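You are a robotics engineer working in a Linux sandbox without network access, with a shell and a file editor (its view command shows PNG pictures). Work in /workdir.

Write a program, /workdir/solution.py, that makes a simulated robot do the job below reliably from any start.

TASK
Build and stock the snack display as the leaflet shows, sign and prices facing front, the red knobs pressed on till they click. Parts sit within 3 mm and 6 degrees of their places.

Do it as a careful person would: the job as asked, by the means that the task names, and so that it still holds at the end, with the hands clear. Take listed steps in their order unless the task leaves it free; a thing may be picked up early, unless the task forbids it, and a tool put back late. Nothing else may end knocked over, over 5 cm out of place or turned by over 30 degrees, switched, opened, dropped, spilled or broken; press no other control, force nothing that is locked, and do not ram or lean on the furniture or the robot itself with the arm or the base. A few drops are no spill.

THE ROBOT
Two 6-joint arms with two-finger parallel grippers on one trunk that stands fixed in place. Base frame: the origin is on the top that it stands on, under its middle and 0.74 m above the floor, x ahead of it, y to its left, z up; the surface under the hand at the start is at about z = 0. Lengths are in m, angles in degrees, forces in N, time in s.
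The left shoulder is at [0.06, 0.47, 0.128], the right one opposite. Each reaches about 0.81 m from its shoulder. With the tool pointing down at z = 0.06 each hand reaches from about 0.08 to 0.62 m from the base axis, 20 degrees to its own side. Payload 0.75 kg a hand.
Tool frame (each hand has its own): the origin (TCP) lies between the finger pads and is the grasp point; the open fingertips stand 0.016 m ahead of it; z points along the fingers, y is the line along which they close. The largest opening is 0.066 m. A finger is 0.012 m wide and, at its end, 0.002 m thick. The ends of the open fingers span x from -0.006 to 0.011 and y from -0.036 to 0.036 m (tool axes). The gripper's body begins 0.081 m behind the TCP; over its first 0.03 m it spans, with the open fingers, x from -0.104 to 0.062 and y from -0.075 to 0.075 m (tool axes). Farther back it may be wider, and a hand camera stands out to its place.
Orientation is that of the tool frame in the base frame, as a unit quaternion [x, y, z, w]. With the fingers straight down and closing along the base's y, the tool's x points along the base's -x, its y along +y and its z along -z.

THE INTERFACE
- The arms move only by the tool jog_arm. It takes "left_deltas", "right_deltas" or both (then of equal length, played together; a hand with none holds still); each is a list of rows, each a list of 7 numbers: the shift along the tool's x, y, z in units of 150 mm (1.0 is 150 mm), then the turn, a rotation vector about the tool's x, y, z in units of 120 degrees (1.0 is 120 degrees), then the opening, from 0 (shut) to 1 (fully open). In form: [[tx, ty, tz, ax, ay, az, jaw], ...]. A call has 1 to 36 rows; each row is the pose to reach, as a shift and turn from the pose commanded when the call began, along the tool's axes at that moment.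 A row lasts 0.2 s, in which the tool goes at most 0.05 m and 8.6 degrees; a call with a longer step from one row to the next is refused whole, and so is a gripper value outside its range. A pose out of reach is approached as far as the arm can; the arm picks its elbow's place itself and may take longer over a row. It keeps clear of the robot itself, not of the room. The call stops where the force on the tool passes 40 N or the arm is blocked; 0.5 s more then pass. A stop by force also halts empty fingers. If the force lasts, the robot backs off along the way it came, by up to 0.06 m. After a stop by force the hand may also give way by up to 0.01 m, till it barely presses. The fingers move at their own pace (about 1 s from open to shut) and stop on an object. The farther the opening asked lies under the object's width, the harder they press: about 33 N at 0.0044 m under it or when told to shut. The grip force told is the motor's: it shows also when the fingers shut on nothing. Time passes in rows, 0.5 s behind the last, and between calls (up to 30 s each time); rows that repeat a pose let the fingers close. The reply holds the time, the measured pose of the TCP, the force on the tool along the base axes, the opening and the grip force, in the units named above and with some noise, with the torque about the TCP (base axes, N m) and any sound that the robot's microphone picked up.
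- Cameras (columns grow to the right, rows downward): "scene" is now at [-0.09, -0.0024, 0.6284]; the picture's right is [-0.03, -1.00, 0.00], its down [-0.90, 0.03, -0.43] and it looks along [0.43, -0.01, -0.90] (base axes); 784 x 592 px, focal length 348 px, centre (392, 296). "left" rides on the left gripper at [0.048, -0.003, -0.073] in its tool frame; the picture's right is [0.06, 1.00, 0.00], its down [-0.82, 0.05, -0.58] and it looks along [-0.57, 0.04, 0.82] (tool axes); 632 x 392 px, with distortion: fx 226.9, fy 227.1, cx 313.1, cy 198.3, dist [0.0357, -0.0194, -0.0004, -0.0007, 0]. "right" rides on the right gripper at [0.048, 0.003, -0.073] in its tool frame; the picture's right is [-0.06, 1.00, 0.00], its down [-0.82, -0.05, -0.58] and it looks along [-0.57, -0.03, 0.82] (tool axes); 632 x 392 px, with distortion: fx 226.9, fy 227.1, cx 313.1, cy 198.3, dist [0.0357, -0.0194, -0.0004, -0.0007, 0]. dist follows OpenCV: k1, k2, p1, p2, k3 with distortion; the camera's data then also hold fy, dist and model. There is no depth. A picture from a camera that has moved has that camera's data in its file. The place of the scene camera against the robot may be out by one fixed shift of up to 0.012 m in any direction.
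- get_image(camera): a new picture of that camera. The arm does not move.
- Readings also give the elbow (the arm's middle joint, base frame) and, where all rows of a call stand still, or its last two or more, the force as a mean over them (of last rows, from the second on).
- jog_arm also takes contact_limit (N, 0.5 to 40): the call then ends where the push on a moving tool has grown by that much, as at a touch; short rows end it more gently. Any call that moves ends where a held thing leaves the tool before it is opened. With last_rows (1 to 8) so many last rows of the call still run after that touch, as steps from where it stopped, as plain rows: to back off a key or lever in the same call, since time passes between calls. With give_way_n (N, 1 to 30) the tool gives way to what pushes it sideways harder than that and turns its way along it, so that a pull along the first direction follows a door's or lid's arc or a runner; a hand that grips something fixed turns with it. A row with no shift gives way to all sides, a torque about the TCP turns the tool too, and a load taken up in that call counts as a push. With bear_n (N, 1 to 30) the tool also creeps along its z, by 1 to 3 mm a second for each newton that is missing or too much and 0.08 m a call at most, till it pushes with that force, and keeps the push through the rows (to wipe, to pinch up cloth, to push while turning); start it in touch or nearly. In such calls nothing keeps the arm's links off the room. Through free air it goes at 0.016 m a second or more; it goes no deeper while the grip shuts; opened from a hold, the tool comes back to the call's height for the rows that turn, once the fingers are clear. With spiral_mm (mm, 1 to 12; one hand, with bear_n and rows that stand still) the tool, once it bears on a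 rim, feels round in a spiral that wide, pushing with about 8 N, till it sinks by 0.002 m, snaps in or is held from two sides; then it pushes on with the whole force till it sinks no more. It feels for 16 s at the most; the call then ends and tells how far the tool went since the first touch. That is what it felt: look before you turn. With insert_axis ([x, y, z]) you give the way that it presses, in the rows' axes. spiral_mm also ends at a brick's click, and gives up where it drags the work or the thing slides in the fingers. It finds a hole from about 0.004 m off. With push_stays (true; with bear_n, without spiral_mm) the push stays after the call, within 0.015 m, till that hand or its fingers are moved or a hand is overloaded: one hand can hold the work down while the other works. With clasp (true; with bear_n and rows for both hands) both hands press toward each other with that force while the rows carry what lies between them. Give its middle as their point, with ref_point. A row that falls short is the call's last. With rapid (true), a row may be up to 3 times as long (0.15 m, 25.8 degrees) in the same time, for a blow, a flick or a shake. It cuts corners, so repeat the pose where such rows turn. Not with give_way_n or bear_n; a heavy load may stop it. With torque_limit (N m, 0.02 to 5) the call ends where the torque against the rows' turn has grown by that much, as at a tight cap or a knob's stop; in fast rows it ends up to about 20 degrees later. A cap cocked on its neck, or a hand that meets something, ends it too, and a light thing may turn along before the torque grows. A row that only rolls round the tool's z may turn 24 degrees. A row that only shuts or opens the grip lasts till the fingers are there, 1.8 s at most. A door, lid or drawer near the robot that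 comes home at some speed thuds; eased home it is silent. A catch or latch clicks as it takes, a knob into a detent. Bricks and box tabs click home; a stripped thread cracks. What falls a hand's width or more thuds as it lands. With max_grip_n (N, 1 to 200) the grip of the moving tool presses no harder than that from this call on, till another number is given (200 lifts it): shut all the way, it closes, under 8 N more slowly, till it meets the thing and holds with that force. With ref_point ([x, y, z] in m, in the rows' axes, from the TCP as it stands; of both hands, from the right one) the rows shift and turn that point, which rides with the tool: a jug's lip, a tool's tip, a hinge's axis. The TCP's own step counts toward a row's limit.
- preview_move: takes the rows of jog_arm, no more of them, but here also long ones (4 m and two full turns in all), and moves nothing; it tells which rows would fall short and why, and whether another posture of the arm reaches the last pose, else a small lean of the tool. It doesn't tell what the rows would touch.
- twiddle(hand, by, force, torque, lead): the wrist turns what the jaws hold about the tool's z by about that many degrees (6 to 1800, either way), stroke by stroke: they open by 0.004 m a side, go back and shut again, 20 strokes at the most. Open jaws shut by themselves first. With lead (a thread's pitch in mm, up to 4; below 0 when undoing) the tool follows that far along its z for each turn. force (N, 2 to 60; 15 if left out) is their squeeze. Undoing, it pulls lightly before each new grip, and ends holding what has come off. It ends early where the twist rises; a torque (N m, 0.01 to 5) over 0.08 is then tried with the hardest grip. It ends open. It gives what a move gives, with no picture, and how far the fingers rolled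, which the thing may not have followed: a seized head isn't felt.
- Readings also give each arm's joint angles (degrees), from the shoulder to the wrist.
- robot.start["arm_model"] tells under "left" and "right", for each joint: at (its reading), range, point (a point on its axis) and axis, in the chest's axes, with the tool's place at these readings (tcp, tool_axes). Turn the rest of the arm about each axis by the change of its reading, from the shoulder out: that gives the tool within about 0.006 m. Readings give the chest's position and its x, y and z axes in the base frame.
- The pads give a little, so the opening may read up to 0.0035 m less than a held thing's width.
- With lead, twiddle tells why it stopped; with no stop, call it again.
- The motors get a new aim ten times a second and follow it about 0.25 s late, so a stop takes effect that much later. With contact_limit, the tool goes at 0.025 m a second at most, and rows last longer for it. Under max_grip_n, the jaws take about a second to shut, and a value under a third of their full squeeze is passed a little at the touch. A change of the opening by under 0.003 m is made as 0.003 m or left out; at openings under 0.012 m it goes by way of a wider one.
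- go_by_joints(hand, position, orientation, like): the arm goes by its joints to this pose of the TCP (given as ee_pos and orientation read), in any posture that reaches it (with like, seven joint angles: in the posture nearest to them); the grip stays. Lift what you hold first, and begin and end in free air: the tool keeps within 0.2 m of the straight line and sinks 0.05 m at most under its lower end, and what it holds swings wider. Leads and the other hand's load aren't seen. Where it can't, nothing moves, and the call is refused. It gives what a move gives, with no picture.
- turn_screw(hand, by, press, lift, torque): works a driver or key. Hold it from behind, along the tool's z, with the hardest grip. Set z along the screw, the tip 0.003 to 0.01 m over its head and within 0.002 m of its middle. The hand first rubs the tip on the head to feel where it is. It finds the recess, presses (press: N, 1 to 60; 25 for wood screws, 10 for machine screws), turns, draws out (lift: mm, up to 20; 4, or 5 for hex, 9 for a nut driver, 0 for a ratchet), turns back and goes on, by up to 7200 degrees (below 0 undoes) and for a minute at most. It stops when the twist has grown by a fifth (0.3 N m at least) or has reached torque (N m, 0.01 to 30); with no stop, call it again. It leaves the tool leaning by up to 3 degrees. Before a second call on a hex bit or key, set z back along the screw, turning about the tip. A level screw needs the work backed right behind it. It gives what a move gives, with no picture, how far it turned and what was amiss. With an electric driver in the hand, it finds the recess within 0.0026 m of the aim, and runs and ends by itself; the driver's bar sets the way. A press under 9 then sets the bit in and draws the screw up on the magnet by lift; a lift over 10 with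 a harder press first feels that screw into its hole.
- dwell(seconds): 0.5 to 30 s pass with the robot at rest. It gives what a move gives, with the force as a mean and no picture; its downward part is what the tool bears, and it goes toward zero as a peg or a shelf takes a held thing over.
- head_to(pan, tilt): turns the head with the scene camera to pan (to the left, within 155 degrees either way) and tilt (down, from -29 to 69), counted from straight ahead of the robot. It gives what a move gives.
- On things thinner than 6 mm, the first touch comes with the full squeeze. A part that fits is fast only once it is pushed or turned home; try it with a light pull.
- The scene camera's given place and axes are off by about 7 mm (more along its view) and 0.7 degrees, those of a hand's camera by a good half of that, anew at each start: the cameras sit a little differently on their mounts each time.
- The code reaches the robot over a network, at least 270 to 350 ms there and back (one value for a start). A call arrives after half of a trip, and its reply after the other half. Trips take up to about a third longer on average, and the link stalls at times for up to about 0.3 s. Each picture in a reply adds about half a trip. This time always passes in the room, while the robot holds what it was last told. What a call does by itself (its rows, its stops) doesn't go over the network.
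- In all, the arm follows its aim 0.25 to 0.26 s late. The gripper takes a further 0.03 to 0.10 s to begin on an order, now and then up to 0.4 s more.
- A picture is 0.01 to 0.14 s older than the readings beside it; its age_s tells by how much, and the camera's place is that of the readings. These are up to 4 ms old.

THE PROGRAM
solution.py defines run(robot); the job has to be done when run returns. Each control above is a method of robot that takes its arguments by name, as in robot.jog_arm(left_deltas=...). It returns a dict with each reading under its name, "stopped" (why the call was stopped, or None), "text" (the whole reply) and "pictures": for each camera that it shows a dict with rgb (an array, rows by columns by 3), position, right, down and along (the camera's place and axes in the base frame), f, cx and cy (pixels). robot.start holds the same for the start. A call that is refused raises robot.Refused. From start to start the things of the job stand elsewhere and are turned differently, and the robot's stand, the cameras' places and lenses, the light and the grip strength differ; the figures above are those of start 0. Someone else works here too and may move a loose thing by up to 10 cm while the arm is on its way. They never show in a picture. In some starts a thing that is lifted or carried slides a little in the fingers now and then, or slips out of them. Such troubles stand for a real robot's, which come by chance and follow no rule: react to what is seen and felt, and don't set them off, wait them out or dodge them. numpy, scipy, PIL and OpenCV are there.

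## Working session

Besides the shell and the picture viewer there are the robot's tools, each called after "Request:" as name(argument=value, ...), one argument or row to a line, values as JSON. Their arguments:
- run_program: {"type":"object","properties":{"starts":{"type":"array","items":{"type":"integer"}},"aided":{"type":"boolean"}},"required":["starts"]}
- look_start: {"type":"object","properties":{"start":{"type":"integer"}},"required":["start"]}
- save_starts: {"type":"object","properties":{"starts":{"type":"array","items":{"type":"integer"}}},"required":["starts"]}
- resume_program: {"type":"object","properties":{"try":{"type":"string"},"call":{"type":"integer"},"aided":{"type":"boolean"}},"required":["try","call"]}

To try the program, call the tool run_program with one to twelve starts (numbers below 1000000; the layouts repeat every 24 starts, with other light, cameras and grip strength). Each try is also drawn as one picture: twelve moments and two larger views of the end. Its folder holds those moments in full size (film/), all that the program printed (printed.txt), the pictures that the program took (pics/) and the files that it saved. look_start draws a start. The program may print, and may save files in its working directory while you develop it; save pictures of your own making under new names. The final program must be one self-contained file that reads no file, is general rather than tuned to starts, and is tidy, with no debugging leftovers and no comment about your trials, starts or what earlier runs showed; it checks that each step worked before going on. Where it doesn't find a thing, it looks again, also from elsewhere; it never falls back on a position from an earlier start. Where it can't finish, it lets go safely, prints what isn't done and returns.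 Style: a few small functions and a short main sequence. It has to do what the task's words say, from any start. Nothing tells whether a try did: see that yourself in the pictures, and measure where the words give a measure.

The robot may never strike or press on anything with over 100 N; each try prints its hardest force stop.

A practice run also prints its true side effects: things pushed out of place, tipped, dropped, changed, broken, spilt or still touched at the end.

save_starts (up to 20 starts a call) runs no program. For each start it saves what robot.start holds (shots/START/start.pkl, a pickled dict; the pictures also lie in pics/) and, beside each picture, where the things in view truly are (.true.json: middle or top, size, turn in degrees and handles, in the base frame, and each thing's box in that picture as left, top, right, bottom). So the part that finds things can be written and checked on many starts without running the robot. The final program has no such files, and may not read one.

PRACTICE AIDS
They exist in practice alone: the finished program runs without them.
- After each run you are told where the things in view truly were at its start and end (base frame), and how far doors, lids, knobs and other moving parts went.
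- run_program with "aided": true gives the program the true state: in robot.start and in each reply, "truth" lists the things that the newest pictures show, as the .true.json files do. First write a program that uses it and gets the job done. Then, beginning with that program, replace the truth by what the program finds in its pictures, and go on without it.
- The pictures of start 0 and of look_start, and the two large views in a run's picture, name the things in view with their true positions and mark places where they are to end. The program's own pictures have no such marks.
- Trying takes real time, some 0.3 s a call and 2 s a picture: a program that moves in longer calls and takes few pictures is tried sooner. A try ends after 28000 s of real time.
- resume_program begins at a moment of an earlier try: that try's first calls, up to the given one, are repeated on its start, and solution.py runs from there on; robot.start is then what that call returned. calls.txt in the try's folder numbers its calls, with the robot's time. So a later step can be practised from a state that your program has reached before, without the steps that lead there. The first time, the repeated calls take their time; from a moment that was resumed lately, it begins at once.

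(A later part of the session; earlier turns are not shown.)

```bash
cd /workdir; wc -l src/*.py dev/*.py; cat build.sh
```

```text
   135 src/a_geometry.py
   113 src/b_parts.py
   162 src/c_belief.py
   233 src/d_vision.py
   313 src/e_world.py
   338 src/f_plan.py
   165 src/g_arm.py
   418 src/h_job.py
   129 dev/log.py
     7 dev/only.py
    22 dev/selfcol.py
    19 dev/steps.py
  2054 total
#!/bin/bash
# usage: build.sh [extra dev files...]  -> solution.py
cd /workdir; python - "$@" <<'P'
import sys,glob
parts=[open(f).read().strip('\n') for f in sorted(glob.glob('src/*.py'))+sys.argv[1:]]
open('solution.py','w').write('\n\n\n'.join(parts)+'\n'); compile(open('solution.py').read(),'solution.py','exec')
P
wc -l solution.py
```

```bash
cd /workdir; cat src/a_geometry.py src/b_parts.py src/c_belief.py
```

```text
"""Builds and stocks the snack display.

All parts are known solids. Their outlines are fitted to the pictures, and one Kalman filter keeps the
poses of the parts together with the errors of the arms and cameras. Every part is then picked, measured
in the fingers, lined up over its seat, let in and checked, in the order of the leaflet.
"""
import collections
import contextlib
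import copy
import functools
import itertools

import cv2
import numpy as np
from scipy.spatial.transform import Rotation

MM, DEG = 0.001, np.pi / 180
X, Y, Z = 0, 1, 2
RANDOM = np.random.default_rng(1)


class Trouble(Exception):
    """A step did not work."""


# ---------------------------------------------------------------- poses (4 x 4, also in stacks)

def spin(axis, angle):
    T = np.zeros(np.shape(angle) + (4, 4)) + np.eye(4)
    i, j = (axis + 1) % 3, (axis + 2) % 3
    T[..., i, i] = T[..., j, j] = np.cos(angle)
    T[..., j, i], T[..., i, j] = np.sin(angle), -np.sin(angle)
    return T


def shift(x=0.0, y=0.0, z=0.0):
    p = np.stack(np.broadcast_arrays(x, y, z), -1)
    T = np.zeros(p.shape[:-1] + (4, 4)) + np.eye(4)
    T[..., :3, 3] = p
    return T


def pose(rotation, position):
    T = shift(*position)
    T[:3, :3] = rotation.as_matrix()
    return T


def inv(T):
    U = T.copy()
    U[..., :3, :3] = np.swapaxes(T[..., :3, :3], -1, -2)
    U[..., :3, 3:] = -U[..., :3, :3] @ T[..., :3, 3:]
    return U


def carry(T, points):
    return points @ np.swapaxes(T[..., :3, :3], -1, -2) + T[..., None, :3, 3]


def motion(step):
    """The pose reached by a shift and a rotation vector."""
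    T = shift(*np.moveaxis(step[..., :3], -1, 0))
    T[..., :3, :3] = Rotation.from_rotvec(step[..., 3:]).as_matrix()
    return T


def step_of(T):
    return np.concatenate([T[..., :3, 3], Rotation.from_matrix(T[..., :3, :3]).as_rotvec()], -1)


def adjoint(T):
    """Takes a small motion from the axes of T into the axes that T is given in."""
    R = T[:3, :3]
    return np.block([[R, np.cross(T[:3, 3], R.T).T], [np.zeros((3, 3)), R]])


def norm(v):
    return np.linalg.norm(v, axis=-1)


def unit(v):
    return v / (norm(v)[..., None] + 1e-12)


# ---------------------------------------------------------------- the arms

SIDES = {'left': 1.0, 'right': -1.0}
UPPER_ARM, CRANK, FOREARM, HAND = np.hypot(0.3, 0.06), np.arctan2(0.06, 0.3), 0.3, 0.1998
JOINT_AXES = (Z, Y, Y, Z, Y, Z)
JOINT_LOW = np.array([-55, -60, 23, -168, 12, -168]) * DEG
JOINT_HIGH = np.array([74.5, 66, 146, 168, 118, 168]) * DEG
AT_A_PINCH = np.array([0, 0, 14, 0, 0, 0]) * DEG
OPENING = 0.066


def shoulder(side):
    return np.array([0.06, 0.47 * SIDES[side], 0.128])


def links(side, q):
    """The frames of the six joints and of the tool."""
    offsets = (shoulder(side), (0, 0, 0), (0.06, 0, 0.3), (0, 0, FOREARM), (0, 0, 0), (0, 0, 0))
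    frames = [np.eye(4)]
    for k, (offset, axis) in enumerate(zip(offsets, JOINT_AXES)):
        frames.append(frames[-1] @ shift(*offset) @ spin(axis, q[..., k] * (-SIDES[side] if axis == Z else 1)))
    return frames[1:] + [frames[-1] @ shift(z=HAND)]


def forward(side, q):
    return links(side, q)[-1]


def inverse(side, T):
    """The joint angles for tool poses; not a number beyond the arm's length."""
    wrist = T[..., :3, 3] - HAND * T[..., :3, Z] - shoulder(side)
    heading = np.arctan2(wrist[..., Y], wrist[..., X])
    cosine = (norm(wrist) ** 2 - UPPER_ARM ** 2 - FOREARM ** 2) / (2 * UPPER_ARM * FOREARM)
    elbow = np.arccos(np.where(abs(cosine) <= 1, cosine, np.nan))
    lift = np.arctan2(norm(wrist[..., :2]), wrist[..., Z]) - np.arctan2(FOREARM * np.sin(elbow), UPPER_ARM + FOREARM * cosine)
    M = spin(Y, -lift - elbow) @ spin(Z, -heading) @ T
    mirror = -SIDES[side]
    return np.stack([mirror * heading, lift - CRANK, elbow + CRANK, mirror * np.arctan2(M[..., Y, Z], M[..., X, Z]),
                     np.arccos(np.clip(M[..., Z, Z], -1, 1)), mirror * np.arctan2(M[..., Z, Y], -M[..., Z, X])], -1)


def joint_motions(side, q):
    """Column k: the motion, in base axes, of all that joint k carries."""
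    return np.stack([adjoint(frame)[:, 3 + axis] * (-SIDES[side] if axis == Z else 1)
                     for frame, axis in zip(links(side, q), JOINT_AXES)], 1)


def within_limits(q):
    return np.all((q > JOINT_LOW) & (q < JOINT_HIGH + AT_A_PINCH), -1)


# ---------------------------------------------------------------- the parts (mm; origin under the middle, front towards -y)

def disc(radius, x=0, y=0, corners=24):
    angles = np.arange(corners) * 2 * np.pi / corners
    return np.c_[x + radius * np.cos(angles), y + radius * np.sin(angles)]


def rect(width, depth, x=0, y=0, radius=0):
    corners = np.array([[1, 1], [-1, 1], [-1, -1], [1, -1]]) * [width / 2 - radius, depth / 2 - radius] + [x, y]
    if not radius:
        return corners
    return np.vstack([c + disc(radius, corners=16)[np.arange(4 * k, 4 * k + 5) % 16] for k, c in enumerate(corners)])


def prism(ring, low, high):
    return [(ring, low), (ring, high)]


def lathe(profile, x=0, y=0):
    return [(disc(radius, x, y, 24 if profile[0][0] > 5 else 12), z) for radius, z in profile]


def ball(radius, top):
    return lathe([(radius * np.cos(a), top - radius + radius * np.sin(a)) for a in np.r_[-60:76:15, 87] * DEG])


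def block(width, depth, low, high, x=0, y=0, radius=0):
    """A box with rounded upright edges: middle, half sizes, radius."""
    return np.array([x, y, (low + high) / 2, width / 2, depth / 2, (high - low) / 2, radius]) * MM


def post(radius, low, high, x=0, y=0):
    return block(2 * radius, 2 * radius, low, high, x, y, radius)


def faces_of(rings):
    """The corners of a convex solid, ring by ring, and the outward normals under, between and over the rings."""
    corners = np.array([np.c_[ring, np.full(len(ring), z)] for ring, z in rings]) * MM
    along = np.roll(corners, -1, 1) - corners
    cap = np.tile([0.0, 0.0, 1.0], (1, corners.shape[1], 1))
    return corners, np.concatenate([-cap, unit(np.cross(along[:-1] + along[1:], corners[1:] - corners[:-1])), cap])


class Shape:
    """Convex solids and the rims of holes, as points along their edges; blocks stand in for them in collisions."""

    def __init__(self, solids, rims=(), blocks=(), turns=2, tan=()):
        self.blocks, self.turns, self.planes, self.hulls = np.array(blocks), turns, [], []
        edges, painted = [], []
        for k, rings in enumerate(solids):
            corners, normals = faces_of(rings)
            sides = normals[1:-1]
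            for edge in ((corners, np.roll(corners, -1, 1), normals[:-1], normals[1:]),
                         (corners[:-1], corners[1:], sides, np.roll(sides, 1, 1))):
                edges.append(np.stack(edge, -2).reshape(-1, 4, 3))
                painted += [k not in tan] * len(edges[-1])
            flat = normals.reshape(-1, 3)
            self.planes.append(np.unique(np.c_[flat, (flat @ corners.reshape(-1, 3).T).max(1)].round(6), axis=0))
            self.hulls.append(corners.reshape(-1, 3))
        for ring, z in rims:
            corners, normals = faces_of(prism(ring, z, z + 1))
            edges.append(np.stack([corners[0], np.roll(corners[0], -1, 0), normals[-1], normals[-1]], 1))
            painted += [False] * len(ring)
        self.sample(np.vstack(edges), np.array(painted))
        self.corners = np.vstack(self.hulls)
        self.middle = (self.corners.min(0) + self.corners.max(0)) / 2
        self.outline = self.points[np.unique(np.round(self.points / (12 * MM)), axis=0, return_index=True)[1]]

    def sample(self, edges, painted):
        span = edges[:, 1] - edges[:, 0]
        counts = np.ceil(norm(span) / (1.5 * MM)).astype(int)
        k = np.repeat(np.arange(len(edges)), counts)
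        share = np.concatenate([(np.arange(n) + 0.5) / n for n in counts])
        self.points, self.steps = edges[k, 0] + share[:, None] * span[k], span[k] / counts[k, None]
        self.normals, self.painted = edges[k, 2:], painted[k]
        bend = (self.normals[:, 0] * self.normals[:, 1]).sum(1)
        self.sharp = (bend < 0.6) | ((bend > 0.9999) & (self.normals[:, 0, Z] > 0.9999))


PLATE, SOCKET, MAST_X, MAST_Y, PEG_X, FRONT_ROW, REAR_ROW, TAG_ROW, PITCH = 22, 12, 98, 78, 108, -36, 24, -82, 66
PEGS = [(s * PEG_X, y) for s in (-1, 1) for y in (FRONT_ROW, REAR_ROW)]
COLUMNS = {'pink': -PITCH, 'green': 0, 'blue': PITCH}
SHAPES = {
    'plinth': Shape([prism(rect(260, 204, radius=8), 2, PLATE)] + [lathe([(4, PLATE), (4, 33.5), (2.9, 36)], *at) for at in PEGS],
                    [(disc(12.6, s * MAST_X, MAST_Y), PLATE) for s in (-1, 1)] + [(rect(37.2, 15.2, x, TAG_ROW), PLATE) for x in COLUMNS.values()],
                    [block(260, 204, 0, PLATE)] + [post(4, PLATE, 36, *at) for at in PEGS], turns=1, tan=range(1, 5)),
    'mast': Shape([lathe([(12, 0), (12, 29)]), lathe([(9, 29), (9, 142.5)]), lathe([(6, 142.5), (6, 208)])], (),
                  [post(12, 0, 29), post(9, 29, 143), post(6, 143, 208)], turns=0),
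    'header': Shape([prism(disc(11, s * MAST_X), 0, 55) for s in (-1, 1)] + [prism(rect(180, 6), 0, 55)],
                    [(disc(6.6, s * MAST_X), 55) for s in (-1, 1)],
                    [post(11, 0, 55, s * MAST_X) for s in (-1, 1)] + [block(180, 6, 0, 55)]),
    'knob': Shape([lathe([(11, 0), (11, 11)]), ball(13.5, 32)], (), [post(13.5, 0, 32)], turns=0),
    'riser': Shape([lathe([(14, 0), (14, 40)]), lathe([(4, 40), (4, 51.5), (2.9, 54)])], (), [post(14, 0, 40), post(4, 40, 54)], turns=0),
    'shelf': Shape([prism(rect(240, 40, radius=4), 0, 24)],
                   [(disc(4.4, s * PEG_X, corners=12), 24) for s in (-1, 1)] + [(rect(53.2, 27.2, x), 24) for x in COLUMNS.values()],
                   [block(240, 40, 0, 24)]),
    'bag': Shape([[(rect(52, depth), z) for depth, z in ((26, 0), (26, 41), (19, 56), (3, 71))], prism(rect(52, 3), 71, 80)], (),
                 [block(52, 26, 0, 50), block(52, 21, 50, 62), block(52, 12, 62, 71), block(52, 4, 71, 80)]),
    'tag': Shape([prism(rect(36, 14), 0, 32)], (), [block(36, 14, 0, 32)]),
}
KIT = ([('plinth', 'black')] + [('header', 'yellow')] + 2 * [('shelf', 'white')] + [('bag', c) for c in COLUMNS for _ in (0, 1)]
       + [('tag', c) for c in COLUMNS] + 2 * [('knob', 'red')] + 2 * [('mast', 'tan')] + 2 * [('riser', 'tan')])


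@functools.lru_cache(maxsize=8)
def fingers(width, whole=False):
    """The two fingers in the tool's axes, with or without their roots; only the edges that stand out against the room are kept."""
    tip, root = ((-24.2, 23.3, 6.6, 28, -50), (0.1, 10.3, 0, 2, 15.7)), ((-29, 32, 7, 33, -72), (-24.2, 29, 6.6, 31, -48))
    shape = Shape([[(rect(b - a, outer - inner, (a + b) / 2, s * (width / MM + inner + outer) / 2), z) for a, b, inner, outer, z in sections]
                   for s in (-1, 1) for sections in (tip, root)[:1 + whole]], blocks=[block(20, 20, -50, 16)])
    shape.sharp[:] = False
    shape.normals[shape.points[:, Z] < np.where(shape.points[:, X] < 0, -48, -20) * MM] = 0
    return shape
# ---------------------------------------------------------------- what is believed: one Kalman filter over all frames

class Filter:
    """The covariance of the errors of all frames, each of which owns six or more slots."""

    SIZE = 200

    def __init__(self):
        self.cov, self.frames, self.used = np.zeros((self.SIZE, self.SIZE)), [], 0

    def enrol(self, frame, count):
        self.frames.append(frame)
        self.used += count
        return slice(self.used - count, self.used)

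    def update(self, rows, information, pull):
        """Takes in a measurement of rows @ errors, in information form."""
        spread = self.cov @ rows.T
        gain = spread @ np.linalg.inv(np.eye(len(rows)) + information @ rows @ spread)
        self.cov -= gain @ information @ spread.T
        self.cov = (self.cov + self.cov.T) / 2
        errors = gain @ pull
        for frame in self.frames:
            frame.correct(errors)

    def relation(self, frame, viewer):
        """The pose of frame as seen from viewer, how it depends on the errors, and its covariance."""
        T = frame.pose()
        rows = adjoint(inv(T)) @ (frame.sensitivity() - (viewer.sensitivity() if viewer else 0))
        return inv(viewer.pose()) @ T if viewer else T, rows, rows @ self.cov @ rows.T


def doubt(xy, z, tilt, yaw):
    """A covariance from standard deviations in mm and degrees."""
    return np.diag(np.square([xy * MM, xy * MM, z * MM, tilt * DEG, tilt * DEG, yaw * DEG]))


class Frame:
    """An uncertain pose on a parent frame, or in the room."""

    def __init__(self, belief, parent, local, cov):
        self.belief, self.parent, self.local = belief, parent, local
        self.slots = belief.enrol(self, 6)
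        self.loosen(cov)

    def base(self):
        return self.parent.pose() if self.parent else np.eye(4)

    def inherited(self):
        return self.parent.sensitivity() if self.parent else np.zeros((6, Filter.SIZE))

    def pose(self):
        return self.base() @ self.local

    def sensitivity(self):
        rows = self.inherited()
        rows[:, self.slots] += adjoint(self.pose())
        return rows

    def correct(self, errors):
        self.local = self.local @ motion(errors[self.slots])

    def loosen(self, cov, axes=None):
        """Adds doubt, given along the frame's own axes or along those of a pose in the room."""
        A = np.eye(6) if axes is None else adjoint(inv(self.pose()) @ axes)
        self.belief.cov[self.slots, self.slots] += A @ cov @ A.T

    def fade(self, share):
        self.belief.cov[self.slots] *= share
        self.belief.cov[:, self.slots] *= share

    def reset(self, parent, local, cov, axes=None):
        self.parent, self.local = parent, local
        self.fade(0)
        self.loosen(cov, axes)

    def turn(self, T):
        """Names the frame's axes anew, as the part's symmetry allows."""
        change = np.eye(Filter.SIZE)
        change[self.slots, self.slots] = adjoint(inv(T))
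        self.local, self.belief.cov = self.local @ T, change @ self.belief.cov @ change.T

    def attach(self, parent):
        """Lets the frame ride on another parent from now on."""
        local, rows, _ = self.belief.relation(self, parent)
        change = np.eye(Filter.SIZE)
        change[self.slots] = rows
        self.belief.cov = change @ self.belief.cov @ change.T
        self.parent, self.local = parent, local

    def pin(self, viewer, target, cov):
        """Takes in that the frame stands at the target pose on viewer, within cov."""
        T, rows, _ = self.belief.relation(self, viewer)
        information = np.linalg.inv(cov)
        self.belief.update(rows, information, information @ step_of(inv(T) @ target))


class Tool(Frame):
    """The true pose of a hand: each joint is off by a constant and sags with its load; a small rest changes with posture."""

    REST = doubt(0.6, 0.6, 0.2, 0.2)

    def __init__(self, belief, side, q):
        self.side, self.q, self.faults = side, q, np.zeros(12)
        super().__init__(belief, None, np.eye(4), self.REST)
        self.fault_slots = slice(belief.used, belief.used + 12)
        belief.used += 12
        belief.cov[self.fault_slots, self.fault_slots] = np.diag(np.square(np.r_[1, 1, 1, 1.8, 1.8, 1.8, 0, 0.15, 0.2, 0.5, 0.5, 0] * DEG))

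    def influence(self, q):
        frames, motions = links(self.side, q), joint_motions(self.side, q)
        weights = [(6, frames[2]), (6, frames[4]), (5, frames[5] @ shift(z=0.1))]
        load = sum(newtons * np.r_[0, 0, -1, np.cross(T[:3, 3], [0, 0, -1])] @ motions * (np.arange(6) < carriers)
                   for (newtons, T), carriers in zip(weights, (2, 3, 6)))
        return np.c_[np.eye(6), np.diag(load)]

    def offsets(self, q):
        return self.influence(q) @ self.faults

    def base(self):
        return forward(self.side, self.q + self.offsets(self.q))

    def inherited(self):
        rows = np.zeros((6, Filter.SIZE))
        rows[:, self.fault_slots] = joint_motions(self.side, self.q) @ self.influence(self.q)
        return rows

    def correct(self, errors):
        super().correct(errors)
        self.faults = self.faults + errors[self.fault_slots]

    def move_to(self, q):
        share = np.exp(-norm(q - self.q) / (50 * DEG))
        self.q, self.local = q, motion(share * step_of(self.local))
        self.fade(share)
        self.loosen((1 - share ** 2) * self.REST)

    def reading_for(self, T):
        """The joint readings at which the hand truly stands at T."""
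        q = inverse(self.side, T @ inv(self.local))
        return q - self.offsets(q - self.offsets(q))


class Part(Frame):
    def __init__(self, belief, kind, colour):
        super().__init__(belief, None, np.eye(4), np.zeros((6, 6)))
        self.kind, self.colour, self.shape = kind, colour, SHAPES[kind]
        self.known, self.doubted, self.seated, self.print_votes = False, False, False, 0.0
        self.tried = collections.Counter()

    def __str__(self):
        return f'{self.colour} {self.kind}' if self.colour in COLUMNS else self.kind

    def middle(self):
        return carry(self.pose(), self.shape.middle[None])[0]

    def stand(self, T, xy, yaw):
        """Puts the part on the table, with doubt only about where and how turned."""
        self.known, self.seated, self.print_votes, self.parent, self.local = True, False, 0.0, None, T
        self.reset(None, T, doubt(xy, 0.2, 0.15, yaw), shift(*self.middle()))
```

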